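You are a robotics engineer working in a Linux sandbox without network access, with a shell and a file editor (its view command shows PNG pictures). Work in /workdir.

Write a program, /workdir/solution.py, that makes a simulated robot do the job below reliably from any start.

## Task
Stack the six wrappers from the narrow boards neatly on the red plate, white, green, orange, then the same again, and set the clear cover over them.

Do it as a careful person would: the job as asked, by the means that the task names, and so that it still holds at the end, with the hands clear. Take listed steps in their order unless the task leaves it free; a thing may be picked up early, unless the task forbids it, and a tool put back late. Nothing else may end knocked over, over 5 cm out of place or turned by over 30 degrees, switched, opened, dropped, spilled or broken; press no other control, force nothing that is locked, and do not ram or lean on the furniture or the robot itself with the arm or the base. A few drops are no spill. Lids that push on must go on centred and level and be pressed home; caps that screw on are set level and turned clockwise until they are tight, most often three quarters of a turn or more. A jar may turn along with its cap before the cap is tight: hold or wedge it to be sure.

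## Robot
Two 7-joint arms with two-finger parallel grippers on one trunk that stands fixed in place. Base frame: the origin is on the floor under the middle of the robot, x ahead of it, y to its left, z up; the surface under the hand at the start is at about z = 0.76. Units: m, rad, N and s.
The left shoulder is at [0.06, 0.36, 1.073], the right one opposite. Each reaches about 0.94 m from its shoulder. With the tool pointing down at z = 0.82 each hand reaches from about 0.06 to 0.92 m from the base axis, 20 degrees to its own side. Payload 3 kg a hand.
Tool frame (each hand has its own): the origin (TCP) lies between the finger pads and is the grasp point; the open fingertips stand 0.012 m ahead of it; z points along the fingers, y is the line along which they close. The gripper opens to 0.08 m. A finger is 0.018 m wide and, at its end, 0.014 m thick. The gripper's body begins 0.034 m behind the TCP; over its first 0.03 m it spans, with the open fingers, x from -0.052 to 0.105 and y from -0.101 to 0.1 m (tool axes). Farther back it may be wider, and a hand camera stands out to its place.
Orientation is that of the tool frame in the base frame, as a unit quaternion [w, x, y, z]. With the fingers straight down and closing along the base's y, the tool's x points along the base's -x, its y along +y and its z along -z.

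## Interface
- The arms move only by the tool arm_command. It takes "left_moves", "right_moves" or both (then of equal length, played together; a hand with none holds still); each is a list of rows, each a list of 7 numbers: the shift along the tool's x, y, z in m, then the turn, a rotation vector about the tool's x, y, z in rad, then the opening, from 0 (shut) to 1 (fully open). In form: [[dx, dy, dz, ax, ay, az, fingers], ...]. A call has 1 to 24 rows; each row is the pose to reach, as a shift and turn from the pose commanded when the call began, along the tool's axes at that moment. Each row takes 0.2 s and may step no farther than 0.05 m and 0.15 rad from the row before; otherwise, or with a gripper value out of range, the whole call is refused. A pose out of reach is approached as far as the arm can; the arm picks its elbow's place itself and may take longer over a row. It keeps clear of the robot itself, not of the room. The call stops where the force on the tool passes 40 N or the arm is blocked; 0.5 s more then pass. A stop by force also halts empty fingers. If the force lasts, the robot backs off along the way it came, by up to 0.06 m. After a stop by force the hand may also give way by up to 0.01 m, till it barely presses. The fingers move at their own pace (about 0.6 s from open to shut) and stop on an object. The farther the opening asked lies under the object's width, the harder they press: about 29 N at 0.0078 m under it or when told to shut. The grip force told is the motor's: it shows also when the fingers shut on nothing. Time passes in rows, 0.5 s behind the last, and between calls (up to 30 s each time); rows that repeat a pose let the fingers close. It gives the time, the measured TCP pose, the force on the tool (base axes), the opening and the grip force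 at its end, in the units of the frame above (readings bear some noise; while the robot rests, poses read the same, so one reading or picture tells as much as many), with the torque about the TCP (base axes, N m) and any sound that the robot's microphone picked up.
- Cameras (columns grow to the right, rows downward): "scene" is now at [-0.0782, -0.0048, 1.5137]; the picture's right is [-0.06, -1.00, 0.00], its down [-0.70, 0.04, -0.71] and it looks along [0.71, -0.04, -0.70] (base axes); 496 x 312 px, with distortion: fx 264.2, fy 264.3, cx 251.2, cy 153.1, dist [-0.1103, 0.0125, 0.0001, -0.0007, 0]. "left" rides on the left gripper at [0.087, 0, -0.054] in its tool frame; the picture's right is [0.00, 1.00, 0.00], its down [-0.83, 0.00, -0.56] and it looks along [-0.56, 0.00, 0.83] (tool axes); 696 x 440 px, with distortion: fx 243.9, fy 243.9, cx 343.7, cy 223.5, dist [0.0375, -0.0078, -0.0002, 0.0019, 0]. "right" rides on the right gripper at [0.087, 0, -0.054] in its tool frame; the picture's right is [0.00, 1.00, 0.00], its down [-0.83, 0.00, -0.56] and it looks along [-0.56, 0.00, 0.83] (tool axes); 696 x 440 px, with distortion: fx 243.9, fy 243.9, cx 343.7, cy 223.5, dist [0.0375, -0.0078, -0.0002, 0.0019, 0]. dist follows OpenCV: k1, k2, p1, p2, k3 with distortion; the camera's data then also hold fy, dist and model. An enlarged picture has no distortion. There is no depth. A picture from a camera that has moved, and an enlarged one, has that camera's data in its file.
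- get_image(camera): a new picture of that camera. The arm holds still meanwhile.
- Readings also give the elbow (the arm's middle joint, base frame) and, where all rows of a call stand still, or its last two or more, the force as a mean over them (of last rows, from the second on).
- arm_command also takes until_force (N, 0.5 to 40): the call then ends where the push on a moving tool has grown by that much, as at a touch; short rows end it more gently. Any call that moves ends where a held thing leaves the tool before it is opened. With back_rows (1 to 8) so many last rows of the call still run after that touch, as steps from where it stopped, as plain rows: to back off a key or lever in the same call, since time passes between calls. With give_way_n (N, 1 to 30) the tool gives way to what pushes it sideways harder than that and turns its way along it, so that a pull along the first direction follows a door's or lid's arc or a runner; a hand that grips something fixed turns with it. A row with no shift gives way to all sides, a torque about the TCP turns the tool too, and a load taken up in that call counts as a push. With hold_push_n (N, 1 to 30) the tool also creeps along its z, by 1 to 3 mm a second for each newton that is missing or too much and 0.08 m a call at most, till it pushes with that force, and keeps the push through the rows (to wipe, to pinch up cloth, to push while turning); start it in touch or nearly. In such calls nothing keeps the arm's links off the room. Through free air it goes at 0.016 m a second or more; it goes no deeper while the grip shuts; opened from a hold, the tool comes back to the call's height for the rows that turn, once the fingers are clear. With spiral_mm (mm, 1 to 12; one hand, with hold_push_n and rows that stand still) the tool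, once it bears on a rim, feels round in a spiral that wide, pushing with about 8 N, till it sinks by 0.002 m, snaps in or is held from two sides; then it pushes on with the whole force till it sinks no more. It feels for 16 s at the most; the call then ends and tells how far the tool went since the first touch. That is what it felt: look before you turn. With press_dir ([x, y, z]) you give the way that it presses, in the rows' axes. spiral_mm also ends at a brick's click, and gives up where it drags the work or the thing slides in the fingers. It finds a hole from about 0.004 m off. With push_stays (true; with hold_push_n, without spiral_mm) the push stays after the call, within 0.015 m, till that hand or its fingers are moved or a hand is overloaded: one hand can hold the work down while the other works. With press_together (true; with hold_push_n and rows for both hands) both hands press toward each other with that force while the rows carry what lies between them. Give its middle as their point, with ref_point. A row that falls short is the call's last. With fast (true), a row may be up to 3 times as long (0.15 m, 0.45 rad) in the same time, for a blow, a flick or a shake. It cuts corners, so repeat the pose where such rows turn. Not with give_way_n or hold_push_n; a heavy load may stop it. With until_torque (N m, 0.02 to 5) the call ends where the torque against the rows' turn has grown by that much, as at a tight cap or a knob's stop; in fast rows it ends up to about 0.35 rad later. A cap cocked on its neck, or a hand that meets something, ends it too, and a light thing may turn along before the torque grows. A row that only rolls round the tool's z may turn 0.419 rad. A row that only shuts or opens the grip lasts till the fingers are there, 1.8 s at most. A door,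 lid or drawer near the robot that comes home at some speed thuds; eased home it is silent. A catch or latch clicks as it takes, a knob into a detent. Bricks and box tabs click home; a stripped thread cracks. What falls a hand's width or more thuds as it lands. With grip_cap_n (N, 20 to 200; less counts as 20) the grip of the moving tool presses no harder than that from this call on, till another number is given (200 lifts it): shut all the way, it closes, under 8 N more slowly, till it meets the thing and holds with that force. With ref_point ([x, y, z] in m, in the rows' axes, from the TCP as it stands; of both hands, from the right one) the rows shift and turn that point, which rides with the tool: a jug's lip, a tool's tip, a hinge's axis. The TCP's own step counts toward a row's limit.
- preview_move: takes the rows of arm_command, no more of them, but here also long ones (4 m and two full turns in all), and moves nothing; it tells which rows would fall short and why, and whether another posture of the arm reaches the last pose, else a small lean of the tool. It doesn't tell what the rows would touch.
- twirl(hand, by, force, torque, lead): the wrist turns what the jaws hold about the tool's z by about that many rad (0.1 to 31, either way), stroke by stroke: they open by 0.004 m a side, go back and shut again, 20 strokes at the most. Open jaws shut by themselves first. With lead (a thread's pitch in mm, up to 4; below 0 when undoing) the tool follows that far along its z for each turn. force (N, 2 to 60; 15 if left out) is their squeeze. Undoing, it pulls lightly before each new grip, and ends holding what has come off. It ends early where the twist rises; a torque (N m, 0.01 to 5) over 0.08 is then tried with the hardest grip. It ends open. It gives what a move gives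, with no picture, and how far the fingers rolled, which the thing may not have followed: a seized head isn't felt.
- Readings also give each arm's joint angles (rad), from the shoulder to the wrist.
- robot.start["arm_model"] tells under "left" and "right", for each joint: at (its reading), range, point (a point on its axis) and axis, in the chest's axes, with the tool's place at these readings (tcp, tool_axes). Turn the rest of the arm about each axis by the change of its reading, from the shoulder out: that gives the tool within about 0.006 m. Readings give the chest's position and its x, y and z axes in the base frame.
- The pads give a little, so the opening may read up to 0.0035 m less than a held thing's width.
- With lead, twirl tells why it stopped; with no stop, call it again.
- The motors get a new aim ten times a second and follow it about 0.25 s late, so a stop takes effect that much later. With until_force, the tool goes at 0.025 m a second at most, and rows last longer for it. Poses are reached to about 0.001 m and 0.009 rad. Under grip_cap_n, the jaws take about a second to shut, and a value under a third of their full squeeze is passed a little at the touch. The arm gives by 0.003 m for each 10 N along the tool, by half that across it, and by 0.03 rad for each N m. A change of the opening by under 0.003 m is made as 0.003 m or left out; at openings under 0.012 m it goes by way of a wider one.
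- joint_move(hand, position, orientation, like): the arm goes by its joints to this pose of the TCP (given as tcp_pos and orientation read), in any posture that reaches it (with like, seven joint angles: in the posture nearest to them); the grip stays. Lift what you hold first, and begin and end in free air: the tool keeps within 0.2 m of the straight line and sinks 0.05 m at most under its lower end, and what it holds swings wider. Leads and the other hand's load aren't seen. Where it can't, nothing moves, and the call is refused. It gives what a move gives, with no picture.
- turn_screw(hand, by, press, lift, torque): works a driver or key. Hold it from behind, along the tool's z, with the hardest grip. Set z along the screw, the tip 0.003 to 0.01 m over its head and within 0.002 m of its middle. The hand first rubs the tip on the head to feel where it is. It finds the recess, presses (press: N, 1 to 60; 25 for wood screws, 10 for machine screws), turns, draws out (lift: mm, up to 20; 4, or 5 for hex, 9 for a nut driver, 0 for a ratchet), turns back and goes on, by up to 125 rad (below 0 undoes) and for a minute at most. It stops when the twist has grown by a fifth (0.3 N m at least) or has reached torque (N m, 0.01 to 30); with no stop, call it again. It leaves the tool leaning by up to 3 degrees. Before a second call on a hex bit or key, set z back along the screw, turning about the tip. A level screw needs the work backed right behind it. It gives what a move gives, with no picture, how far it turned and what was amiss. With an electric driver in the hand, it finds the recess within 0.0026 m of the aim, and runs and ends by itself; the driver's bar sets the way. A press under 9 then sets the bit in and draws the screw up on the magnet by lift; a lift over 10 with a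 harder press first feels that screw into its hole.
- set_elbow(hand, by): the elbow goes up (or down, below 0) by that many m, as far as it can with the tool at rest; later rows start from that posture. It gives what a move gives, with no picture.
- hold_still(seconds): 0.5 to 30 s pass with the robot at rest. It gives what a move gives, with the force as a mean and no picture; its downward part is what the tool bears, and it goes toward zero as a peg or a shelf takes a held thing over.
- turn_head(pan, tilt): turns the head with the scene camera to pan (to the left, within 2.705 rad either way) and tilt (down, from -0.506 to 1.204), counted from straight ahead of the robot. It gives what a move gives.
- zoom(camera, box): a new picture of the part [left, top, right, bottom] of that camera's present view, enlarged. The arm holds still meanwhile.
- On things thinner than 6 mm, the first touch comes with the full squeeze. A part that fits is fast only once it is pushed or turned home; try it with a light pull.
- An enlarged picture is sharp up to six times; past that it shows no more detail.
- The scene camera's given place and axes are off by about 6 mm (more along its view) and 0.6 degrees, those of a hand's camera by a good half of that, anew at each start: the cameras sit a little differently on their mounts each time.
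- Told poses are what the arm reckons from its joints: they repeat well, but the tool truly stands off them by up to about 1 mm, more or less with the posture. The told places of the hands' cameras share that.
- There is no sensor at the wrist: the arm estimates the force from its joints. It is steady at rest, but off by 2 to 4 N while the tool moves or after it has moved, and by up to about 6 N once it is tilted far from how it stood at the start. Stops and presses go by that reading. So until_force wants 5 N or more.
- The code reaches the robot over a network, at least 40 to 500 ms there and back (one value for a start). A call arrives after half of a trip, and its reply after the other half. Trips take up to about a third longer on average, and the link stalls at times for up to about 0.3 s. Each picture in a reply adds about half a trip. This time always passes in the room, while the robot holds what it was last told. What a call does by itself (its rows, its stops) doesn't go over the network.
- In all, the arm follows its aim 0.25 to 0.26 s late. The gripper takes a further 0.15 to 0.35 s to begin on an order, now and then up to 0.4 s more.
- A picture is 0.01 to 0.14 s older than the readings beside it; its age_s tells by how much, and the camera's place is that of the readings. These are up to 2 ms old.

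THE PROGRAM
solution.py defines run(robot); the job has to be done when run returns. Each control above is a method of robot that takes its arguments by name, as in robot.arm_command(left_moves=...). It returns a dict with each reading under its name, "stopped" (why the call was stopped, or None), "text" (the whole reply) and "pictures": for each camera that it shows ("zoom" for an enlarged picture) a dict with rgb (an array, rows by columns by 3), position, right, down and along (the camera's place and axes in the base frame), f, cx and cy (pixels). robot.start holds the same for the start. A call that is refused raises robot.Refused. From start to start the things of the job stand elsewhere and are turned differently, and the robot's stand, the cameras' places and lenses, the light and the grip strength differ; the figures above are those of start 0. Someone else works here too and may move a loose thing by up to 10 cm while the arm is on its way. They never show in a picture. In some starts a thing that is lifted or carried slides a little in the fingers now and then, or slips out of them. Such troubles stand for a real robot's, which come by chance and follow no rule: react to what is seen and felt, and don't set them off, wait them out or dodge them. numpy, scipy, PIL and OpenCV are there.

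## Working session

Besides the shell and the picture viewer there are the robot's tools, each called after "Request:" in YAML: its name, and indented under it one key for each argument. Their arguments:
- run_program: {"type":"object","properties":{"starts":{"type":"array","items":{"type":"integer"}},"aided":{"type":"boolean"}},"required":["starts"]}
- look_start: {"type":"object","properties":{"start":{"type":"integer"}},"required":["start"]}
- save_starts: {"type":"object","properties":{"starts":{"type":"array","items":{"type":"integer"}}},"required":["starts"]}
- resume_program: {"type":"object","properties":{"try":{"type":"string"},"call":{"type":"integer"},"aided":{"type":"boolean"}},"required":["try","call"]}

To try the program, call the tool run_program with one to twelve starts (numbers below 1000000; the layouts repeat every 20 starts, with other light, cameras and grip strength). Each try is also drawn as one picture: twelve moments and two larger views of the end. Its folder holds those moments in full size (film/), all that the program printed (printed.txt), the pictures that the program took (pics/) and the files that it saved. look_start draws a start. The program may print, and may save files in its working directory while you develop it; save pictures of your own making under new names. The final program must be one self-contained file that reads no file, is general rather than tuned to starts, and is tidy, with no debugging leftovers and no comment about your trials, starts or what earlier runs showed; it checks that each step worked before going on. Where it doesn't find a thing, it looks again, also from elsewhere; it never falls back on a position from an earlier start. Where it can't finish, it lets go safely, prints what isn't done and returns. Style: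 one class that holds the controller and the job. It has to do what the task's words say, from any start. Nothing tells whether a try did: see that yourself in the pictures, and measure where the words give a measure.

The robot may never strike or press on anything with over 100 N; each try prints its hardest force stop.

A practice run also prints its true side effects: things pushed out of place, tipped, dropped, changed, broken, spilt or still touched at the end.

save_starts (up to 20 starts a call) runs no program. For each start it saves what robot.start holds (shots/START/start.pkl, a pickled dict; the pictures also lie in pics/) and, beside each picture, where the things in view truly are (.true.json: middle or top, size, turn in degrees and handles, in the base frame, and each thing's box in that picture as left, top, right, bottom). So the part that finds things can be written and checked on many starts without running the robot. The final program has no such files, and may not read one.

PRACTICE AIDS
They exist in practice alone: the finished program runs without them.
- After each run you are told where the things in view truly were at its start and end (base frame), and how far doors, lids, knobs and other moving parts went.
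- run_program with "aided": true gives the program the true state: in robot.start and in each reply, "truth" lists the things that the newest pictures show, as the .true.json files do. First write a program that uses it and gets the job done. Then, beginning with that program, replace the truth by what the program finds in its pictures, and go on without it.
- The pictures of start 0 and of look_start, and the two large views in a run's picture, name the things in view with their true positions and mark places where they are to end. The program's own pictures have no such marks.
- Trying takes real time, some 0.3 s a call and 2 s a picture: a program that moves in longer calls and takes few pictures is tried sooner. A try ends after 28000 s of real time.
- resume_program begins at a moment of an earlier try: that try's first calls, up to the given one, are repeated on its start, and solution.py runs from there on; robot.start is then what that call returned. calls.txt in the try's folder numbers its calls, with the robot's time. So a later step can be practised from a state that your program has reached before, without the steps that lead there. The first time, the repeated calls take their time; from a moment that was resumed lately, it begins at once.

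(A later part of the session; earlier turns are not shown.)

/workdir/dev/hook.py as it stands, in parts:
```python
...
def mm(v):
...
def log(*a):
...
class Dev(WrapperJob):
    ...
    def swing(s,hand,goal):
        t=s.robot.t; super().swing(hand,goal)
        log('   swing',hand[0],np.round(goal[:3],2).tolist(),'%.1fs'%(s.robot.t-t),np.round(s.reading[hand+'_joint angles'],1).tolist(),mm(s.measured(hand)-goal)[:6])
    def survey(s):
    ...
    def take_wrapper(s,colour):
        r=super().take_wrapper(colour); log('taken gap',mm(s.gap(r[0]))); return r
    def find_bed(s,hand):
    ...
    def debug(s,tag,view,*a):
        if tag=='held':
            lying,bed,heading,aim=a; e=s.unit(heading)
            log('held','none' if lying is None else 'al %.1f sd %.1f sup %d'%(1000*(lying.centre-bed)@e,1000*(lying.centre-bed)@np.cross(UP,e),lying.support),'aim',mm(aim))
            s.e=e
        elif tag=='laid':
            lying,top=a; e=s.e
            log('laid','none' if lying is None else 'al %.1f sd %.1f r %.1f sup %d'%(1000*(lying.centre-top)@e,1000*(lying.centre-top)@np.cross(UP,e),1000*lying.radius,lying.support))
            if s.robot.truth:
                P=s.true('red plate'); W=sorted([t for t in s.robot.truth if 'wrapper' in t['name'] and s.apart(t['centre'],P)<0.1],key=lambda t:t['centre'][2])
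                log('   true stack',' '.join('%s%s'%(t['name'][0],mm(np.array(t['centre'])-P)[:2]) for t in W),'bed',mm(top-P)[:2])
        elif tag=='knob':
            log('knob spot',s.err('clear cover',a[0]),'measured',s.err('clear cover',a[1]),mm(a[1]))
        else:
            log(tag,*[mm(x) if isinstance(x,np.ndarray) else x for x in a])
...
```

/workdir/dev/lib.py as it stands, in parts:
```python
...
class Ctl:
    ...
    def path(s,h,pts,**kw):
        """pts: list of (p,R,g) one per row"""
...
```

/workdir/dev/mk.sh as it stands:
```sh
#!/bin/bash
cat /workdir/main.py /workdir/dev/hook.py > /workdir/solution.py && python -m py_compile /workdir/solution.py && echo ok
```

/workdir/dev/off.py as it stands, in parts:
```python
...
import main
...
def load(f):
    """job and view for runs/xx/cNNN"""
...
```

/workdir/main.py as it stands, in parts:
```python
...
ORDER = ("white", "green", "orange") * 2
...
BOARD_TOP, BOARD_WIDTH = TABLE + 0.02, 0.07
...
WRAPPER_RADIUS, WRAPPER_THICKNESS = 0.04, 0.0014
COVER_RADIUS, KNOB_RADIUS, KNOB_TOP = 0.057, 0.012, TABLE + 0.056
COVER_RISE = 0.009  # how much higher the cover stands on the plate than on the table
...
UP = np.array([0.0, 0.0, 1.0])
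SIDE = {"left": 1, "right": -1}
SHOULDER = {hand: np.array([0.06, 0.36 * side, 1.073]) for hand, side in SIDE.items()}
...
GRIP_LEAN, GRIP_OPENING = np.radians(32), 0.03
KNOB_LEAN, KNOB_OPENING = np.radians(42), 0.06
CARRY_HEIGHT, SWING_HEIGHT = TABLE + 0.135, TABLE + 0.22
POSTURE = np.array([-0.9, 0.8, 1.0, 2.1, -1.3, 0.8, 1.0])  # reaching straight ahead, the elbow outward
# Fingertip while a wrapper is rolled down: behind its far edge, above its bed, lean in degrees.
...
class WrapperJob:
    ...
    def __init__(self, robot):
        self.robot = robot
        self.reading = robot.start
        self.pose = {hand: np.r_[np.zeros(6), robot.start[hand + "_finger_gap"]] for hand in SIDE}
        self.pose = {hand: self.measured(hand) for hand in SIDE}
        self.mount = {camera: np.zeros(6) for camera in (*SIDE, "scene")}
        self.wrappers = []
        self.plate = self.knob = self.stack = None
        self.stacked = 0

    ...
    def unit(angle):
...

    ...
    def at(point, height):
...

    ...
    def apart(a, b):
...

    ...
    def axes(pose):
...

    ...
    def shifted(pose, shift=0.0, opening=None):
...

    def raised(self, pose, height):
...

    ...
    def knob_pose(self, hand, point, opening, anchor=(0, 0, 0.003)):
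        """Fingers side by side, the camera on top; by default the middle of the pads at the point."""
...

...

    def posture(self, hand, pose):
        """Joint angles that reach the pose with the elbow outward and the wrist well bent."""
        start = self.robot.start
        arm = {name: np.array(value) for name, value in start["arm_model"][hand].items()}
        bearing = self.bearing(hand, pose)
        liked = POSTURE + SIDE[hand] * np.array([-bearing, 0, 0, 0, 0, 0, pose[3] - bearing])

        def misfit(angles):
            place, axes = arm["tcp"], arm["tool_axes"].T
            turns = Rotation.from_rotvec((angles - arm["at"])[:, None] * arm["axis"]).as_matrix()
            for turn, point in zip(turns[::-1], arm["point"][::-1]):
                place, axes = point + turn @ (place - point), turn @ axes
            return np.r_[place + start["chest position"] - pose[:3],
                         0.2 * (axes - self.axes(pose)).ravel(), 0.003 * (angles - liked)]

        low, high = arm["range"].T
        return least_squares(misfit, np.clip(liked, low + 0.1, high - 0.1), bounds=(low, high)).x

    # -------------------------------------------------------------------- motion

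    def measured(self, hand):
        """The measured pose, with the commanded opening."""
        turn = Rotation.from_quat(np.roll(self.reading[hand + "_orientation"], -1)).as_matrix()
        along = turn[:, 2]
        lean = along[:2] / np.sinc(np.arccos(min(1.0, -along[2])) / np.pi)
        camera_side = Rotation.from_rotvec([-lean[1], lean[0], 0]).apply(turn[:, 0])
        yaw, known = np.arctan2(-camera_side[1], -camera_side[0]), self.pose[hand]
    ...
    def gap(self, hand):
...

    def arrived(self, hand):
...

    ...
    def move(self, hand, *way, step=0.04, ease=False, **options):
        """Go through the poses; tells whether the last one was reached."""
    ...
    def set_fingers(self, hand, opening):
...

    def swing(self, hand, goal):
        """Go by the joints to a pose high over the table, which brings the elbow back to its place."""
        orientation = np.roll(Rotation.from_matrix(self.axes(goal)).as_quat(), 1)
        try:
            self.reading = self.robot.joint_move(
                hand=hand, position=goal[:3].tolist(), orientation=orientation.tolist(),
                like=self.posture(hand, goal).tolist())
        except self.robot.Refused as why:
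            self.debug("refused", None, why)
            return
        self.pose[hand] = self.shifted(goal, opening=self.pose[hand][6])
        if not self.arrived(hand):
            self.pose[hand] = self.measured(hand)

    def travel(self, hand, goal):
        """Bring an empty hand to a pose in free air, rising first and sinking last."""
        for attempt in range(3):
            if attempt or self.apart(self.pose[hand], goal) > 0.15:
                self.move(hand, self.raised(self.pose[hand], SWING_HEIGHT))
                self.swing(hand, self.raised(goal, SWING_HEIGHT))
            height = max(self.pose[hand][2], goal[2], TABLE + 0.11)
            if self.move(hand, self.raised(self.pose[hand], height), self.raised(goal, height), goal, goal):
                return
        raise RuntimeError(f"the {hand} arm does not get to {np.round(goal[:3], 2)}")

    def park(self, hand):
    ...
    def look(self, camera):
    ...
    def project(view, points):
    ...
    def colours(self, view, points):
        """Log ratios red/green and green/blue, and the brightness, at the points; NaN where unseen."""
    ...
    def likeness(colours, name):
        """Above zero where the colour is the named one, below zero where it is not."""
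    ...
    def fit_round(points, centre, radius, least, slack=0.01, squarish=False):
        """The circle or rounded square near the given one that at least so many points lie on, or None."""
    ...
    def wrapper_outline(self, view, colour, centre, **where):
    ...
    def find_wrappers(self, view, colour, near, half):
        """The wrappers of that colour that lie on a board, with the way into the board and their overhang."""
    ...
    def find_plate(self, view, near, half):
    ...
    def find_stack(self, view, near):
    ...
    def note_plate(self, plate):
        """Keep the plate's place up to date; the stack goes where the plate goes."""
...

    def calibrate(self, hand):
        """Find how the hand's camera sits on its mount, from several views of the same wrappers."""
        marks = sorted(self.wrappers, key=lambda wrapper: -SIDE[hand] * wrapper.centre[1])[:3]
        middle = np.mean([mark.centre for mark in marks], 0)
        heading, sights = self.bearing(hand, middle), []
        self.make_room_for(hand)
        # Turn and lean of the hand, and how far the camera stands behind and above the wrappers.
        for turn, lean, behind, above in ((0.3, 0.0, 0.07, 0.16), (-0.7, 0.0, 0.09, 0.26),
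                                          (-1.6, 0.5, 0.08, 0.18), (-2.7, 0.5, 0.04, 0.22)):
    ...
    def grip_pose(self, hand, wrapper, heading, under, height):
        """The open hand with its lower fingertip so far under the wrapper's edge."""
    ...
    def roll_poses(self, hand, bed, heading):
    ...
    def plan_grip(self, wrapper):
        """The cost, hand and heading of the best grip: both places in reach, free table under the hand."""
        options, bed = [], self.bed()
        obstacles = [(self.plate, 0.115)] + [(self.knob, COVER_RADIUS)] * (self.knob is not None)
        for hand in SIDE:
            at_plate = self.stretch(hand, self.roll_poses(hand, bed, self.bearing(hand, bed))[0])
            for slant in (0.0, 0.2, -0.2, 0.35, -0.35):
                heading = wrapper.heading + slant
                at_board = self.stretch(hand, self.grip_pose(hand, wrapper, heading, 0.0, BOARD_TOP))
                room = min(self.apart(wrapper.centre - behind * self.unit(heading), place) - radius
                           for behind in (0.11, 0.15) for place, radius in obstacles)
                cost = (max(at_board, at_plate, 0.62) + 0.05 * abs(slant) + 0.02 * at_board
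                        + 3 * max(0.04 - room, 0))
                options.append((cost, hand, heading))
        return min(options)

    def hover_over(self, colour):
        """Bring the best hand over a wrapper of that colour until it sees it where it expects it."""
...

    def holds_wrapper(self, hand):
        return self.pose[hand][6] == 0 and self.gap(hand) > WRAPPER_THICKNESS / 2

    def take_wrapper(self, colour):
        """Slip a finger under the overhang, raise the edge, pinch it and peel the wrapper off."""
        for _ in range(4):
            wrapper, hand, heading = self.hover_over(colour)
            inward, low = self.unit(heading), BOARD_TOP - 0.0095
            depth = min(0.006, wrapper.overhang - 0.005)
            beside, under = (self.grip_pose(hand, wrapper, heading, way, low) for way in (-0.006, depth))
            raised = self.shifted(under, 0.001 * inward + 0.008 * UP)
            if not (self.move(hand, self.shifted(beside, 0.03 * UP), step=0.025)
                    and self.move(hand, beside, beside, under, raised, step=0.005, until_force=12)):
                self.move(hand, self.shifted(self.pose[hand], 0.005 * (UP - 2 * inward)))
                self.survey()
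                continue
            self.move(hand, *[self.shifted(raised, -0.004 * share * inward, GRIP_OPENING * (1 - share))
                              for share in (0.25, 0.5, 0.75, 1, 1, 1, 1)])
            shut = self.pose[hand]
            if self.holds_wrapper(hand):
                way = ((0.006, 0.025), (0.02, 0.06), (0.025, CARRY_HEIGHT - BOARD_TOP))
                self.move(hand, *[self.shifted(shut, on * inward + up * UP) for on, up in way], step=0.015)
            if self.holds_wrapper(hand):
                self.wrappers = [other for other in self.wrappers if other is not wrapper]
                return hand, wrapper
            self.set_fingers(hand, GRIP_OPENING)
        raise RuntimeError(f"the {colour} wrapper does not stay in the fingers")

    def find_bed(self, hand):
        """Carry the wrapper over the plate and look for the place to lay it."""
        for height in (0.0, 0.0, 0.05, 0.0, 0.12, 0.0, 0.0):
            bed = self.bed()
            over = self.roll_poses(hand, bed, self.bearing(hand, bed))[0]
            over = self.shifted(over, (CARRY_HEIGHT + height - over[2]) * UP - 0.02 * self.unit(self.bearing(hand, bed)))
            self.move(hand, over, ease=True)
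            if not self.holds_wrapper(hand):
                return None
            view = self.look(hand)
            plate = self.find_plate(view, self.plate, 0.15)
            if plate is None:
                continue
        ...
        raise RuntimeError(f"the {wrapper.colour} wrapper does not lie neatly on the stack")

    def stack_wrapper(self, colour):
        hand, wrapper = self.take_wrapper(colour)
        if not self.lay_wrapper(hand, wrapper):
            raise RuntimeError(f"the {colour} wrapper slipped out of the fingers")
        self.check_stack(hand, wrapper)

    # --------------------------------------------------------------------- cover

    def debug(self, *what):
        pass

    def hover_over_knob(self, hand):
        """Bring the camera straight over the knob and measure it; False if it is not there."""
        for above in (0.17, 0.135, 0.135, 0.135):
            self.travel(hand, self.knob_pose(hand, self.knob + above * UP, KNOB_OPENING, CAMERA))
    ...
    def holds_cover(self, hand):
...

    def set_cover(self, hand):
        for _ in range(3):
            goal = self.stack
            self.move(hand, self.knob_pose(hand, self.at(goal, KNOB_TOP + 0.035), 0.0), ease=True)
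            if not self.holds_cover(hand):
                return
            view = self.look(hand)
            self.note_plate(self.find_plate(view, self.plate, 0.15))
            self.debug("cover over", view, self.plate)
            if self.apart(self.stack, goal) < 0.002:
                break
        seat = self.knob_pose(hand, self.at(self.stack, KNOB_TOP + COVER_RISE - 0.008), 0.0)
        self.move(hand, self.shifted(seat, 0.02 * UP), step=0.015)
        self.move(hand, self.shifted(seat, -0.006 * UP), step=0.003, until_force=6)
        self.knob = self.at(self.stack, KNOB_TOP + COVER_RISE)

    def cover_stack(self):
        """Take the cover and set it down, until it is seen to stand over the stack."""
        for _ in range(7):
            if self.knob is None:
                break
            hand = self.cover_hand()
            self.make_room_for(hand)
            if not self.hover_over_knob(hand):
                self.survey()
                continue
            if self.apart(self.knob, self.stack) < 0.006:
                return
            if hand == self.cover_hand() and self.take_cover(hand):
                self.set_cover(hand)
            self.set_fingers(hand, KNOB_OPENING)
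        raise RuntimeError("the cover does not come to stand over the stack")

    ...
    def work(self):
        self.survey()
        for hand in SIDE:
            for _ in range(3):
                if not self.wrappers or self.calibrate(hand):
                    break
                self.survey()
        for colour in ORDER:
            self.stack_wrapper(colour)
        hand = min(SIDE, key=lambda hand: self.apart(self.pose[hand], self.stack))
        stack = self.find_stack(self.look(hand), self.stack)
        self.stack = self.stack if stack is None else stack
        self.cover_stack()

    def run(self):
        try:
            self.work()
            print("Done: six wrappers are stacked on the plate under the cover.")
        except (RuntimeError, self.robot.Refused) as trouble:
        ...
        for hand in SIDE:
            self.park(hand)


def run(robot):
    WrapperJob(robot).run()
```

```bash
cd /workdir && python - <<'EOF'
s=open('main.py').read()
def cut(a,b,new):
    global s
    i=s.index(a); j=s.index(b,i); s=s[:i]+new+s[j:]
cut('    def posture(self','    # -------------------------------------------------------------------- motion','')
s=s.replace("POSTURE = np.array([-0.9, 0.8, 1.0, 2.1, -1.3, 0.8, 1.0])","POSTURE = np.array([-1.0, 0.9, 1.1, 2.1, -1.3, 0.9, 0.9])")
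cut('    def swing(self','    def travel(self','''    def swing(self, hand, goal):
        """Go by the joints to a roomy pose high over the goal; this brings the elbow back outward."""
        bearing, too_near = self.bearing(hand, goal), max(0.54 - self.apart(goal, SHOULDER[hand]), 0)
        goal = self.shifted(self.raised(goal, SWING_HEIGHT), too_near * self.unit(bearing), self.pose[hand][6])
        orientation = np.roll(Rotation.from_matrix(self.axes(goal)).as_quat(), 1)
        like = POSTURE + SIDE[hand] * np.array([-bearing, 0, 0, 0, 0, 0, goal[3] - bearing])
        self.move(hand, self.raised(self.pose[hand], SWING_HEIGHT))
        try:
            self.reading = self.robot.joint_move(hand=hand, position=goal[:3].tolist(),
                                                 orientation=orientation.tolist(), like=like.tolist())
        except self.robot.Refused as why:
            self.debug("refused", None, why)
            return
        self.pose[hand] = goal
        if not self.arrived(hand):
            self.pose[hand] = self.measured(hand)

''')
s=s.replace('''                self.move(hand, self.raised(self.pose[hand], SWING_HEIGHT))
                self.swing(hand, self.raised(goal, SWING_HEIGHT))
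''','''                self.swing(hand, goal)
''')
s=s.replace('''        self.plate = self.knob = self.stack = None
''','''        self.failed_grips = []
        self.plate = self.knob = self.stack = self.taken = None
''')
s=s.replace('''                cost = (max(at_board, at_plate, 0.62) + 0.05 * abs(slant) + 0.02 * at_board
                        + 3 * max(0.04 - room, 0))
''','''                failures = sum(other == hand and self.apart(place, wrapper.centre) < 0.02
                               and abs(way - heading) < 0.1 for other, place, way in self.failed_grips)
                cost = (max(at_board, at_plate, 0.62) + 0.05 * abs(slant) + 0.02 * at_board
                        + 3 * max(0.04 - room, 0) + 0.03 * failures)
''')
cut('    def holds_wrapper(self','    # --------------------------------------------------------------------- cover','''    def holds_wrapper(self, hand):
        return self.pose[hand][6] == 0 and 0.0004 < self.gap(hand) < 0.008

    def grip_edge(self, hand, wrapper, heading):
        """Slip a finger under the overhang, raise the edge, pinch it and peel the wrapper off."""
        inward, low = self.unit(heading), BOARD_TOP - 0.0095
        depth = min(0.006, wrapper.overhang - 0.005)
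        beside, under = (self.grip_pose(hand, wrapper, heading, way, low) for way in (-0.006, depth))
        edge_up = self.shifted(under, 0.001 * inward + 0.008 * UP)
        if not (self.move(hand, self.shifted(beside, 0.03 * UP), step=0.025)
                and self.move(hand, beside, beside, under, edge_up, step=0.005, until_force=12)):
            self.move(hand, self.shifted(self.pose[hand], 0.005 * (UP - 2 * inward)))
            return False
        self.move(hand, *[self.shifted(edge_up, -0.004 * share * inward, GRIP_OPENING * (1 - share))
                          for share in (0.25, 0.5, 0.75, 1, 1, 1, 1)])
        if self.holds_wrapper(hand):
            way = ((0.006, 0.025), (0.02, 0.06), (0.025, CARRY_HEIGHT - BOARD_TOP))
            self.move(hand, *[self.shifted(self.pose[hand], on * inward + up * UP) for on, up in way], step=0.015)
        return self.holds_wrapper(hand)

    def take_wrapper(self, colour):
        for _ in range(6):
            self.taken, hand, heading = self.hover_over(colour)
            if self.grip_edge(hand, self.taken, heading):
                self.wrappers = [wrapper for wrapper in self.wrappers if wrapper is not self.taken]
                return hand
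            self.failed_grips.append((hand, self.taken.centre, heading))
            self.set_fingers(hand, GRIP_OPENING)
        raise RuntimeError(f"the {colour} wrapper does not stay in the fingers")

    def find_bed(self, hand):
        """Carry the wrapper over the plate and look for the place to lay it; None if it is lost."""
        for higher in (0.0, 0.0, 0.05, 0.12, 0.2):
            bed = self.bed()
            heading = self.bearing(hand, bed)
            over = self.raised(self.roll_poses(hand, bed, heading)[0], CARRY_HEIGHT + higher)
            self.move(hand, self.shifted(over, -0.02 * self.unit(heading)), ease=True)
            if not self.holds_wrapper(hand):
                return None
            if self.sight_plate(self.look(hand)) and self.apart(self.bed(), bed) < 0.025:
                return self.bed()
        raise RuntimeError("the red plate is not to be seen")

    def lay_wrapper(self, hand):
        """Roll the wrapper down; while it is off the middle, peel it up again and aim anew."""
        aim = np.zeros(3)
        for tolerance in (0.004, 0.004, 0.005, 0.006, 0.008, 0.01):
            bed = self.find_bed(hand)
            if bed is None:
                return False
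            heading = self.bearing(hand, bed)
            way = self.roll_poses(hand, bed + aim, heading)
            rolled = self.move(hand, way[0], way[0], step=0.015) and self.move(hand, *way[1:], step=0.008)
            if not self.holds_wrapper(hand):
                return False
            view, top = self.look(hand), bed + WRAPPER_THICKNESS / 2 * UP
            far_side = heading + np.radians(np.arange(-70, 71, 2))
            points, _ = self.wrapper_outline(view, self.taken.colour, top, angles=far_side)
            lying = self.fit_round(points, top, WRAPPER_RADIUS, 20, slack=1e-5)
            plate = self.find_plate(view, self.plate, 0.15)
            self.debug("held", view, lying, bed, heading, aim, plate)
            if rolled and (plate is None or self.apart(plate, self.plate) < 0.012):
                error = self.at(lying.centre - bed, 0.0) if lying else 0.009 * self.unit(heading)
                if np.linalg.norm(error) < tolerance:
                    self.release_wrapper(hand, heading)
                    return True
                aim = aim - 0.7 * error * bool(lying)
            back = [pose for pose in way[::-1] if pose[2] > self.pose[hand][2] + 0.002]
            self.move(hand, *back, self.shifted(way[0], 0.02 * UP), step=0.008)
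        raise RuntimeError(f"the {self.taken.colour} wrapper does not come to lie on the middle of the stack")

    def release_wrapper(self, hand, heading):
        """Open and draw the lower finger out from under the edge."""
        pose, onward = self.shifted(self.pose[hand], opening=0.02), self.unit(heading)
        way = ((0, 0), (0, 0), (0, 0), (-0.004, 0.003), (-0.008, 0.01), (-0.008, 0.04), (0.03, 0.1))
        self.move(hand, *[self.shifted(pose, on * onward + up * UP) for on, up in way])

    def lies_on_stack(self, hand, colour):
        """Whether a wrapper of that colour covers the whole middle of the stack."""
        for _ in range(3):
            view = self.look(hand)
            top = self.bed() + WRAPPER_THICKNESS * UP
            ring = top + np.array([0.026, 0.03])[:, None, None] * self.unit(np.radians(np.arange(0, 360, 4)))
            share = np.mean(self.likeness(self.colours(view, ring), colour) > 0)
            self.debug("laid", view, share, top, colour)
            if share > 0.85:
                return True
            self.note_plate(self.find_plate(view, self.plate, 0.15))
            self.move(hand, self.shifted(self.pose[hand], 0.03 * UP))
        return False

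    def stack_wrapper(self, colour):
        hand = self.take_wrapper(colour)
        if not self.lay_wrapper(hand):
            raise RuntimeError(f"the {colour} wrapper slipped out of the fingers")
        if not self.lies_on_stack(hand, colour):
            raise RuntimeError(f"the {colour} wrapper does not lie neatly on the stack")
        self.stacked += 1

''')
s=s.replace('''    def calibrate(self, hand):''','''    def sight_plate(self, view):
        """Measure the plate and the stack on it anew; tells whether the plate is in the view."""
        plate = self.find_plate(view, self.plate, 0.15)
        if plate is None:
            return False
        self.note_plate(plate)
        stack = self.find_stack(view, self.stack) if self.stacked else plate
        self.stack = self.stack if stack is None else stack
        return True

    def calibrate(self, hand):''')
s=s.replace('''        stack = self.find_stack(self.look(hand), self.stack)
        self.stack = self.stack if stack is None else stack
''','''        self.sight_plate(self.look(hand))
''')
cut('    def set_cover(self','    def cover_stack(self','''    def lower_cover(self, hand, knob):
        """Carry the cover until its knob is over the given place, lower it to a touch and open."""
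        seat = self.knob_pose(hand, knob - 0.008 * UP, 0.0)
        self.move(hand, self.shifted(seat, 0.034 * UP), ease=True)
        self.move(hand, self.shifted(seat, 0.02 * UP), step=0.015, until_force=12)
        if self.holds_cover(hand):
            self.move(hand, self.shifted(seat, -0.006 * UP), step=0.003, until_force=6)
        self.set_fingers(hand, KNOB_OPENING)

    def set_cover(self, hand):
        """Carry the cover over the stack, making sure that the plate has stayed, and put it down."""
        for _ in range(3):
            goal = self.stack
            self.move(hand, self.knob_pose(hand, self.at(goal, KNOB_TOP + 0.035), 0.0), ease=True)
            if not self.holds_cover(hand):
                break
            view = self.look(hand)
            self.note_plate(self.find_plate(view, self.plate, 0.15))
            self.debug("cover over", view, self.plate)
            if self.apart(self.stack, goal) < 0.002:
                self.lower_cover(hand, self.at(self.stack, KNOB_TOP + COVER_RISE))
                break
        if not self.holds_cover(hand):
            self.knob = self.at(self.pose[hand], KNOB_TOP + COVER_RISE)

''')
s=s.replace('''                self.set_cover(hand)
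            self.set_fingers(hand, KNOB_OPENING)
''','''                self.set_cover(hand)
            self.let_go(hand)
''')
cut('    def run(self):','\n\ndef run(robot)','''    def let_go(self, hand):
        """Put down whatever the hand still holds where it was taken from, and open."""
        if self.holds_cover(hand):
            self.lower_cover(hand, self.knob)
        elif self.holds_wrapper(hand):
            way = self.roll_poses(hand, self.taken.centre, self.taken.heading)
            self.move(hand, *[self.raised(pose, CARRY_HEIGHT) for pose in (self.pose[hand], way[0])], step=0.015)
            self.move(hand, *way, step=0.008, until_force=12)
            self.release_wrapper(hand, self.taken.heading)
        elif self.pose[hand][6] == 0:
            self.set_fingers(hand, KNOB_OPENING)

    def run(self):
        try:
            self.work()
            print("Done: six wrappers are stacked on the plate under the cover.")
        except (RuntimeError, self.robot.Refused) as trouble:
            print(f"Not done: {trouble}. {self.stacked} of {len(ORDER)} wrappers are stacked.")
        for hand in SIDE:
            try:
                self.let_go(hand)
                self.park(hand)
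            except (RuntimeError, self.robot.Refused) as trouble:
                print(f"The {hand} arm is not parked: {trouble}.")
''')
open('main.py','w').write(s)
h=open('dev/hook.py').read()
h=h.replace("mm(s.gap(r[0]))","mm(s.gap(r))")
h=h.replace("lying,bed,heading,aim=a; e=s.unit(heading)","lying,bed,heading,aim,plate=a; e=s.unit(heading)")
h=h.replace("'aim',mm(aim))","'aim',mm(aim),'plate',None if plate is None else mm(plate-s.plate))")
h=h.replace("lying,top=a; e=s.e","share,top,col=a; e=s.e; lying=s.fit_round(s.wrapper_outline(view,col,top)[0],top,0.04,30)\n            if share<0.97: log('share',round(share,2))")
h=h.replace(",mm(s.measured(hand)-goal)[:6])",")")
open('dev/hook.py','w').write(h)
EOF
dev/mk.sh
```

```text
ok
```

Request:
run_program:
  starts: [4,9,10,11,12]
  aided: true

```text
start 4: the program ran to its end; ended at 289 s after 170 calls; force stops 0; side effects: none; picture: runs/018_start4/film.png
truly, at the start (base frame, m): white wrapper middle [0.459, 0.099, 0.78], its own corners [[0.486, 0.071, 0.781], [0.488, 0.127, 0.781], [0.432, 0.128, 0.78], [0.429, 0.071, 0.78]], 100% lying open; white wrapper middle [0.468, -0.621, 0.78], its own corners [[0.495, -0.651, 0.781], [0.497, -0.595, 0.781], [0.441, -0.591, 0.78], [0.438, -0.647, 0.78]], 100% lying open; green wrapper middle [0.457, -0.005, 0.78], its own corners [[0.484, -0.035, 0.781], [0.484, 0.021, 0.781], [0.428, 0.024, 0.78], [0.428, -0.033, 0.78]], 100% lying open; green wrapper middle [0.474, -0.516, 0.78], its own corners [[0.5, -0.545, 0.781], [0.505, -0.489, 0.781], [0.449, -0.487, 0.78], [0.443, -0.543, 0.78]], 100% lying open; orange wrapper middle [0.461, 0.204, 0.78], its own corners [[0.489, 0.176, 0.781], [0.49, 0.232, 0.781], [0.434, 0.233,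 0.78], [0.432, 0.176, 0.78]], 100% lying open; orange wrapper middle [0.481, -0.411, 0.78], its own corners [[0.508, -0.441, 0.781], [0.51, -0.385, 0.781], [0.454, -0.38, 0.78], [0.451, -0.437, 0.78]], 100% lying open; clear cover middle [0.673, 0.046, 0.788], turned -23.0 degrees; red plate middle [0.507, -0.192, 0.77], turned -91.0 degrees; narrow board middle [0.472, 0.099, 0.77], turned -91.0 degrees; dumpling middle [0.806, -0.183, 0.772]; dumpling middle [0.822, -0.251, 0.774]; dumpling middle [0.842, -0.173, 0.772]; dumpling middle [0.829, -0.322, 0.774]; dumpling middle [0.856, -0.243, 0.774]; dumpling middle [0.866, -0.313, 0.772]; dumpling middle [0.878, -0.177, 0.773]
truly, at the end (base frame, m): white wrapper middle [0.507, -0.193, 0.769], its own corners [[0.503, -0.232, 0.769], [0.547, -0.197, 0.769], [0.511, -0.154, 0.769], [0.467, -0.189, 0.769]], 100% lying open; green wrapper middle [0.512, -0.189, 0.774], its own corners [[0.548, -0.207, 0.774], [0.53, -0.155, 0.774], [0.475, -0.17, 0.774], [0.494, -0.224, 0.774]], 100% lying open; orange wrapper middle [0.51, -0.192, 0.776], its own corners [[0.505, -0.232, 0.776], [0.55, -0.197, 0.776], [0.514, -0.154, 0.776], [0.469, -0.188, 0.776]], 100% lying open; clear cover middle [0.509, -0.193, 0.797], turned -47.0 degrees; red plate middle [0.507, -0.192, 0.77], turned -91.0 degrees; narrow board middle [0.487, -0.517, 0.77], turned -94.0 degrees; filling paddle middle [0.809, -0.786, 0.851], turned 96.0 degrees; finished dumpling wrapper middle [0.826, -0.534, 0.761], its own corners [[0.855, -0.564, 0.761], [0.853, -0.507, 0.761], [0.795, -0.504, 0.761], [0.797, -0.563, 0.761]], 100% lying open; dumpling middle [0.841, -0.458, 0.774]; finished dumpling wrapper middle [0.867, -0.555, 0.761], its own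 corners [[0.894, -0.585, 0.761], [0.894, -0.522, 0.761], [0.836, -0.529, 0.762], [0.836, -0.583, 0.761]], 100% lying open; dumpling middle [0.829, -0.389, 0.773]; dumpling middle [0.877, -0.452, 0.775]; dumpling middle [0.865, -0.382, 0.774]; paper napkin middle [0.921, -0.598, 0.761], its own corners [[0.982, -0.633, 0.76], [0.962, -0.541, 0.76], [0.866, -0.559, 0.76], [0.884, -0.652, 0.761]], 100% lying open; dumpling middle [0.912, -0.457, 0.773]; dumpling middle [0.829, -0.322, 0.774]
truly, parts that move: second roller swivel turns from 0 (shut) to 360 (open) degrees: 0 at the start, 0 to 0 on the way, 0 at the end

start 9: the program ran to its end; ended at 328 s after 179 calls; force stops 0; side effects: none; picture: runs/018_start9/film.png
truly, at the start (base frame, m): white wrapper middle [0.66, 0.189, 0.78], its own corners [[0.673, 0.151, 0.781], [0.698, 0.201, 0.781], [0.648, 0.226, 0.78], [0.621, 0.176, 0.78]], 100% lying open; white wrapper middle [0.64, -0.586, 0.78], its own corners [[0.676, -0.604, 0.781], [0.658, -0.55, 0.781], [0.605, -0.568, 0.78], [0.622, -0.621, 0.78]], 100% lying open; green wrapper middle [0.613, 0.095, 0.78], its own corners [[0.626, 0.057, 0.781], [0.65, 0.107, 0.781], [0.6, 0.134, 0.78], [0.576, 0.083, 0.78]], 100% lying open; green wrapper middle [0.607, -0.486, 0.78], its own corners [[0.642, -0.504, 0.781], [0.625, -0.45, 0.781], [0.572, -0.469, 0.78], [0.588, -0.523, 0.78]], 100% lying open; orange wrapper middle [0.707, 0.283, 0.78], its own corners [[0.72, 0.245, 0.781], [0.745, 0.296, 0.781], [0.695, 0.32, 0.78], [0.669, 0.27, 0.78]], 100% lying open; orange wrapper middle [0.574, -0.387, 0.78], its own corners [[0.609, -0.404, 0.781], [0.591, -0.352, 0.781], [0.537, -0.368, 0.78], [0.556, -0.422, 0.78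]], 100% lying open; clear cover middle [0.873, 0.103, 0.788], turned -98.0 degrees; red plate middle [0.628, -0.17, 0.77], turned -90.0 degrees; narrow board middle [0.619, -0.482, 0.77], turned -72.0 degrees; narrow board middle [0.672, 0.183, 0.77], turned -117.0 degrees; dumpling middle [0.956, -0.133, 0.772]; dumpling middle [0.972, -0.202, 0.774]
truly, at the end (base frame, m): white wrapper middle [0.627, -0.173, 0.773], its own corners [[0.628, -0.213, 0.773], [0.667, -0.172, 0.773], [0.626, -0.133, 0.773], [0.586, -0.174, 0.773]], 100% lying open; white wrapper middle [0.629, -0.17, 0.769], its own corners [[0.665, -0.19, 0.769], [0.647, -0.136, 0.769], [0.594, -0.152, 0.769], [0.61, -0.206, 0.769]], 100% lying open; green wrapper middle [0.624, -0.174, 0.774], its own corners [[0.659, -0.194, 0.775], [0.642, -0.14, 0.774], [0.588, -0.154, 0.774], [0.604, -0.208, 0.774]], 100% lying open; green wrapper middle [0.625, -0.172, 0.77], its own corners [[0.662, -0.188, 0.77], [0.641, -0.135, 0.77], [0.59, -0.157, 0.77], [0.609, -0.21, 0.77]], 100% lying open; orange wrapper middle [0.624, -0.17, 0.776], its own corners [[0.624, -0.21, 0.776], [0.664, -0.17, 0.776], [0.623, -0.132, 0.776], [0.583, -0.171, 0.776]], 100% lying open; clear cover middle [0.626, -0.171, 0.797], turned -122.0 degrees; red plate middle [0.628, -0.17, 0.77], turned -90.0 degrees; narrow board middle [0.619, -0.482, 0.77], turned -72.0 degrees; filling paddle middle [0.959, -0.736, 0.851], turned 96.0 degrees

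start 10: the program ran to its end; ended at 333 s after 164 calls; force stops 0; side effects: none; picture: runs/018_start10/film.png
truly, at the start (base frame, m): white wrapper middle [0.47, 0.138, 0.78], its own corners [[0.491, 0.104, 0.781], [0.503, 0.159, 0.781], [0.448, 0.171, 0.78], [0.435, 0.116, 0.78]], 100% lying open; white wrapper middle [0.478, -0.572, 0.78], its own corners [[0.5, -0.606, 0.781], [0.511, -0.551, 0.781], [0.456, -0.539, 0.78], [0.444, -0.594, 0.78]], 100% lying open; green wrapper middle [0.447, 0.035, 0.78], its own corners [[0.469, 0.001, 0.781], [0.48, 0.056, 0.781], [0.425, 0.07, 0.78], [0.414, 0.014, 0.78]], 100% lying open; green wrapper middle [0.5, -0.469, 0.78], its own corners [[0.521, -0.502, 0.781], [0.533, -0.447, 0.781], [0.478, -0.437, 0.78], [0.465, -0.492, 0.78]], 100% lying open; orange wrapper middle [0.492, 0.24, 0.78], its own corners [[0.514, 0.207, 0.781], [0.526, 0.262, 0.781], [0.471, 0.273, 0.78], [0.458, 0.218, 0.78]], 100% lying open; orange wrapper middle [0.521, -0.367, 0.78], its own corners [[0.543, -0.4, 0.781], [0.554, -0.345, 0.781], [0.499, -0.332, 0.78], [0.488, -0.388, 0.78]], 100% lying open; clear cover middle [0.654, 0.094, 0.788], turned -119.0 degrees; red plate middle [0.495, -0.147, 0.77], turned -91.0 degrees; narrow board middle [0.482, 0.135, 0.77], turned -102.0 degrees; dumpling middle [0.806, -0.133, 0.772]; dumpling middle [0.822, -0.201, 0.774]; dumpling middle [0.842, -0.123, 0.772]; dumpling middle [0.829, -0.272, 0.774]; dumpling middle [0.856, -0.193, 0.774]; dumpling middle [0.878, -0.127, 0.773]; dumpling middle [0.866, -0.263, 0.772]
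truly, at the end (base frame, m): green wrapper middle [0.497, -0.148, 0.774], its own corners [[0.492, -0.188, 0.774], [0.535, -0.152, 0.774], [0.501, -0.107, 0.774], [0.457, -0.144, 0.774]], 100% lying open; orange wrapper middle [0.498, -0.149, 0.771], its own corners [[0.494, -0.189, 0.772], [0.538, -0.154, 0.772], [0.502, -0.111, 0.771], [0.458, -0.145, 0.771]], 100% lying open; orange wrapper middle [0.5, -0.148, 0.776], its own corners [[0.538, -0.161, 0.776], [0.514, -0.111, 0.776], [0.462, -0.133, 0.776], [0.486, -0.185, 0.776]], 100% lying open; clear cover middle [0.498, -0.147, 0.797], turned -144.0 degrees; red plate middle [0.495, -0.147, 0.77], turned -91.0 degrees; narrow board middle [0.512, -0.472, 0.77], turned -102.0 degrees; filling paddle middle [0.809, -0.736, 0.851], turned 96.0 degrees; finished dumpling wrapper middle [0.826, -0.484, 0.761], its own corners [[0.855, -0.514, 0.761], [0.853, -0.457, 0.761], [0.795, -0.454, 0.761], [0.797, -0.513, 0.761]], 100% lying open; finished dumpling wrapper middle [0.867, -0.505, 0.761], its own corners [[0.894, -0.535, 0.761], [0.894, -0.472, 0.761], [0.836, -0.479, 0.762], [0.836, -0.533, 0.761]], 100% lying open; dumpling middle [0.841, -0.408, 0.774]; second roller swivel middle [0.723, -0.875, 0.781], turned to 0.0 degrees (shut 0.0, open 360.0); full basin of greens middle [0.906, -0.726, 0.805], turned 90.0 degrees; dumpling middle [0.877, -0.402, 0.775]; dumpling middle [0.829, -0.339, 0.773]; paper napkin middle [0.921, -0.548, 0.761], its own corners [[0.982, -0.583, 0.76], [0.962, -0.491, 0.76], [0.866, -0.509, 0.76], [0.884, -0.602, 0.761]], 100% lying open; dumpling middle [0.912, -0.407, 0.773]
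truly, parts that move: second roller swivel turns from 0 (shut) to 360 (open) degrees: 0 at the start, 0 to 0 on the way, 0 at the end

start 11: the program ran to its end; ended at 287 s after 146 calls; force stops 0; side effects: none; picture: runs/018_start11/film.png
truly, at the start (base frame, m): white wrapper middle [0.471, 0.009, 0.78], its own corners [[0.504, -0.014, 0.781], [0.494, 0.042, 0.781], [0.439, 0.031, 0.78], [0.448, -0.025, 0.78]], 100% lying open; white wrapper middle [0.58, -0.694, 0.78], its own corners [[0.613, -0.718, 0.781], [0.603, -0.662, 0.781], [0.548, -0.671, 0.78], [0.557, -0.726, 0.78]], 100% lying open; green wrapper middle [0.491, -0.094, 0.78], its own corners [[0.524, -0.117, 0.781], [0.513, -0.062, 0.781], [0.457, -0.071, 0.78], [0.469, -0.127, 0.78]], 100% lying open; green wrapper middle [0.564, -0.59, 0.78], its own corners [[0.596, -0.613, 0.781], [0.588, -0.558, 0.781], [0.532, -0.567, 0.78], [0.54, -0.624, 0.78]], 100% lying open; orange wrapper middle [0.452, 0.112, 0.78], its own corners [[0.485, 0.089, 0.781], [0.474, 0.145, 0.781], [0.42, 0.134, 0.78], [0.429, 0.078, 0.78]], 100% lying open; orange wrapper middle [0.548, -0.486, 0.78], its own corners [[0.58, -0.51, 0.781], [0.571, -0.455, 0.781], [0.515, -0.462, 0.78], [0.524, -0.519, 0.78]], 100% lying open; clear cover middle [0.688, -0.029, 0.788], turned 35.0 degrees; red plate middle [0.56, -0.287, 0.77], turned -92.0 degrees; narrow board middle [0.484, 0.011, 0.77], turned -79.0 degrees; narrow board middle [0.577, -0.588, 0.77], turned -81.0 degrees; dumpling middle [0.856, -0.283, 0.772]; dumpling middle [0.872, -0.351, 0.774]
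truly, at the end (base frame, m): white wrapper middle [0.558, -0.287, 0.769], its own corners [[0.59, -0.31, 0.769], [0.582, -0.255, 0.769], [0.527, -0.263, 0.769], [0.534, -0.32, 0.769]], 100% lying open; green wrapper middle [0.555, -0.288, 0.77], its own corners [[0.586, -0.313, 0.77], [0.579, -0.258, 0.77], [0.523, -0.262, 0.77], [0.53, -0.318, 0.77]], 100% lying open; green wrapper middle [0.554, -0.289, 0.774], its own corners [[0.585, -0.312, 0.774], [0.578, -0.256, 0.774], [0.523, -0.265, 0.774], [0.529, -0.322, 0.774]], 100% lying open; orange wrapper middle [0.557, -0.288, 0.776], its own corners [[0.588, -0.313, 0.776], [0.582, -0.257, 0.776], [0.526, -0.264, 0.776], [0.531, -0.32, 0.776]], 100% lying open; orange wrapper middle [0.552, -0.288, 0.772], its own corners [[0.585, -0.311, 0.771], [0.575, -0.256, 0.771], [0.519, -0.264, 0.771], [0.529, -0.32, 0.771]], 100% lying open; clear cover middle [0.554, -0.287, 0.797], turned 16.0 degrees; red plate middle [0.56, -0.287, 0.77], turned -92.0 degrees; narrow board middle [0.577, -0.588, 0.77], turned -81.0 degrees; dumpling middle [0.891, -0.558, 0.774]; finished dumpling wrapper middle [0.876, -0.634, 0.761], its own corners [[0.905, -0.664, 0.761], [0.903, -0.607, 0.761], [0.846, -0.604, 0.761], [0.847, -0.663, 0.761]], 100% lying open; dumpling middle [0.879, -0.489, 0.773]; dumpling middle [0.879, -0.422, 0.774]; dumpling middle [0.927, -0.552, 0.775]; dumpling middle [0.915, -0.482, 0.774]; finished dumpling wrapper middle [0.917, -0.655, 0.761], its own corners [[0.944, -0.684, 0.761], [0.944, -0.622, 0.761], [0.886, -0.629, 0.762], [0.886, -0.683, 0.761]], 100% lying open; dumpling middle [0.872, -0.351, 0.774]

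start 12: the program ran to its end; ended at 274 s after 164 calls; force stops 0; side effects: none; picture: runs/018_start12/film.png
truly, at the start (base frame, m): white wrapper middle [0.579, 0.096, 0.78], its own corners [[0.601, 0.064, 0.781], [0.611, 0.119, 0.781], [0.556, 0.129, 0.78], [0.545, 0.073, 0.78]], 100% lying open; white wrapper middle [0.65, -0.595, 0.78], its own corners [[0.678, -0.624, 0.781], [0.678, -0.568, 0.781], [0.622, -0.567, 0.78], [0.621, -0.623, 0.78]], 100% lying open; green wrapper middle [0.56, -0.007, 0.78], its own corners [[0.583, -0.04, 0.781], [0.592, 0.015, 0.781], [0.536, 0.027, 0.78], [0.528, -0.03, 0.78]], 100% lying open; green wrapper middle [0.652, -0.49, 0.78], its own corners [[0.679, -0.518, 0.781], [0.681, -0.462, 0.781], [0.625, -0.462, 0.78], [0.622, -0.519, 0.78]], 100% lying open; orange wrapper middle [0.597, 0.2, 0.78], its own corners [[0.62, 0.167, 0.781], [0.63, 0.223, 0.781], [0.575, 0.232, 0.78], [0.564, 0.176, 0.78]], 100% lying open; orange wrapper middle [0.653, -0.385, 0.78], its own corners [[0.681, -0.414, 0.781], [0.682, -0.358, 0.781], [0.625, -0.356, 0.78], [0.625, -0.413, 0.78]], 100% lying open; clear cover middle [0.881, 0.123, 0.788], turned 155.0 degrees; red plate middle [0.619, -0.202, 0.77], turned 95.0 degrees; narrow board middle [0.591, 0.094, 0.77], turned -100.0 degrees; dumpling middle [0.906, -0.183, 0.772]; dumpling middle [0.922, -0.251, 0.774]; narrow board middle [0.665, -0.49, 0.77], turned -91.0 degrees; dumpling middle [0.942, -0.173, 0.772]; dumpling middle [0.929, -0.322, 0.774]; dumpling middle [0.956, -0.243, 0.774]; dumpling middle [0.978, -0.177, 0.773]
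truly, at the end (base frame, m): white wrapper middle [0.624, -0.206, 0.773], its own corners [[0.658, -0.227, 0.773], [0.645, -0.173, 0.773], [0.591, -0.186, 0.773], [0.603, -0.241, 0.773]], 100% lying open; green wrapper middle [0.622, -0.206, 0.774], its own corners [[0.657, -0.226, 0.774], [0.642, -0.172, 0.775], [0.587, -0.184, 0.774], [0.602, -0.239, 0.774]], 100% lying open; green wrapper middle [0.62, -0.206, 0.77], its own corners [[0.654, -0.227, 0.77], [0.64, -0.172, 0.77], [0.586, -0.186, 0.77], [0.599, -0.242, 0.77]], 100% lying open; orange wrapper middle [0.62, -0.207, 0.776], its own corners [[0.649, -0.234, 0.776], [0.647, -0.178, 0.777], [0.592, -0.181, 0.776], [0.592, -0.237, 0.776]], 100% lying open; clear cover middle [0.62, -0.206, 0.797], turned 126.0 degrees; red plate middle [0.619, -0.202, 0.77], turned 95.0 degrees; narrow board middle [0.665, -0.49, 0.77], turned -91.0 degrees; filling paddle middle [0.909, -0.786, 0.851], turned 96.0 degrees; finished dumpling wrapper middle [0.926, -0.534, 0.761], its own corners [[0.955, -0.564, 0.761], [0.953, -0.507, 0.761], [0.895, -0.504, 0.761], [0.897, -0.563, 0.761]], 100% lying open
truly, parts that move: second roller swivel turns from 0 (shut) to 360 (open) degrees: 0 at the start, 0 to 0 on the way, 0 at the end
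```

```bash
cd /workdir && python dev/summ.py '018_*'
```

```text
018_start4 | wL (-1,1) =-0,-0 | gR (-5,-2) (1,-0) =3,-1 | oR (-1,-1) =1,-1 | wR (-1,-3) =2,-2 | gR (-7,-3) (1,-1) =4,0 | oL (0,-0) =1,-1
    w[0 -1] g[4 0] o[2 1] w[3 0] g[5 3] o[3 0]  13:survey6 146:knob 148:knob 157:touch 165:knob 167:knob DONE 289s
018_start9 | wR (2,-1) =0,-2 | gR (-4,-0) =-4,-1 | oR (0,0) =-1,-1 | wL (3,-2) =-1,2 | gR (-3,-2) =-4,-2 | oL (5,-2) (2,-1) =-2,1
    w[1 0] g[-3 -2] o[-1 -2] w[-1 -3] g[-4 -4] o[-4 0]  20:survey7 129:survey1 155:knob 157:knob 166:touch 174:knob 176:knob DONE 328s
018_start10 | wR (-0,-4) =1,-3 | gR (-4,-2) (-1,-0) =2,-0 | oL (2,0) =2,-0 | wL (-2,0) =-3,0 | gL (-1,-1) =0,0 | oR (-0,-3) =1,-2
    w[2 -1] g[4 0] o[3 -2] w[2 0] g[2 -1] o[5 -1]  13:survey6 140:knob 142:knob 151:touch 159:knob 161:knob DONE 333s
018_start11 | wR (-1,-0) =-2,-2 | gR (-3,-2) =-3,-2 | oR (-3,-1) =-5,-1 | wR (2,-3) =1,-3 | gR (-2,-1) =-1,-1 | oR (3,-0) =0,-1
    w[-2 0] g[-5 -1] o[-8 -1] w[-5 -2] g[-6 -2] o[-3 -1]  13:survey6 127:knob 129:knob 138:touch 141:knob 143:knob DONE 287s
018_start12 | wR (1,-3) =1,-3 | gR (-4,-2) =-2,-2 | oR (-1,-2) =-0,-2 | wR (-6,-1) (2,-1) =3,-1 | gR (-4,-1) (-1,-0) =-0,-0 | oR (0,0) =-2,-1
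    w[2 -2] g[1 -4] o[3 -5] w[5 -4] g[3 -4] o[1 -5]  13:survey6 140:knob 142:knob 151:touch 159:knob 161:knob DONE 274s
```

```bash
cd /workdir && grep -A4 "survey" runs/018_start9/log.txt | cut -c1-330 | head -20; grep -B8 "129.*survey" runs/018_start9/log.txt | cut -c1-150; python - <<'EOF'
import sys,glob; sys.path[:0]=['/workdir/dev']
from off import *
mid=np.array([0.65,-0.2,0.76]); ims=[]
for f in sorted(glob.glob('runs/018_start9/c0[012]*.pkl')):
    J,v,d=load(f[:-4])
    if int(f[-7:-4])>20: break
    for col in ORDER[:3]:
        for w in J.find_wrappers(v,col,mid,0.7):
            T=[t for t in d['truth'] if t['name']==col+' wrapper' and J.apart(t['centre'],w.centre)<0.03]
            if not T:
                print(f,d['cam'],col,w); im=v.picture['rgb'][:,:,::-1].copy(); u=J.project(v,w.centre[None])[0]; cv2.circle(im,tuple(u.astype(int)),20,(255,0,255),1); ims.append(im)
if ims: cv2.imwrite('/tmp/m.png',ims[0])
EOF
```

```text
[ 20    34] survey [('o', 'err [ 9.5 -2.7  0.7]'), ('o', 'err [3.2 1.8 0.7]'), ('w', 'err [9.  0.1 0.7]'), ('o', 'err [ -1.7 -49.2   0.7]'), ('w', 'err [ 2.9 -0.2  0.7]'), ('g', 'err [1.6 0.4 0.7]'), ('g', 'err [0.4 2.  0.7]')] plate err [5.2 2.4 9. ] knob err [ 2. -3. 28.]
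[ 22    38]    swing r [0.58, -0.58, 1.02] 4.8s [-1.7, 1.0, 1.6, 2.0, -1.0, 1.4, -1.0]
[ 25    44]    swing l [0.68, 0.19, 0.89] 4.1s [-0.7, 0.8, 1.2, 1.7, -0.8, 1.2, 0.8]
[ 33    57] calib left True [ 0.1 -1.5 13.2 -0.3  0.3 -1. ]
[ 35    61]    swing l [0.58, 0.58, 1.02] 3.6s [-1.7, 1.0, 1.6, 2.0, -1.0, 1.4, -0.9]
--
[129   240] survey [('o', 'err [ 9.5 -1.5  0.7]')] plate err [5.6 2.4 9. ] knob err [ 2. -3. 28.]
[131   243]    swing l [0.68, 0.3, 0.89] 3.1s [-1.3, 1.0, 1.4, 2.2, -1.4, 0.6, -1.2]
[133   246] hover orange left err [2.3 0.1 0.7] r 41.1 over 17.1 head -27 slant 0.00 sup 61
[137   256] taken gap 1.9
[139   260] bed [ 625.6 -172.5  775. ] plate err [2.6 2.  9. ] gap 1.9
[110   205]    swing r [0.58, 0.12, 0.89] 4.9s [0.2, 0.7, 0.8, 1.6, -1.1, 1.2, 0.3]
[112   208] hover green right err [0.3 0.8 0.7] r 40.4 over 17.4 head -26 slant 0.00 sup 54
[116   218] taken gap 1.8
[118   221] bed [ 627.7 -170.7  773.6] plate err [0.4 2.  9. ] gap 1.8
[121   226] held al -3.3 sd -1.9 sup 66 aim [0. 0. 0.] plate [-0.3 -0.   0. ]
[123   230] laid al -3.6 sd -1.9 r 39.6 sup 86
[123   230]    true stack w[1. 0.] g[-3. -2.] o[-1. -2.] w[-1. -3.] g[-4. -4.] bed [-0.3 -0.7]
[125   234]    swing r [0.54, -0.45, 0.89] 4.1s [-1.8, 0.6, 1.5, 2.5, -0.9, 0.3, -1.6]
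[129   240] survey [('o', 'err [ 9.5 -1.5  0.7]')] plate err [5.6 2.4 9. ] knob err [ 2. -3. 28.]
runs/018_start9/c008.pkl left orange namespace(centre=array([ 0.5722989 , -0.43615293,  0.7807    ]), radius=np.float64(0.03853677036828229), support=np.int64(36), colour='orange', heading=np.float64(0.3141592653589793), overhang=np.float64(0.03253677036828233))
```

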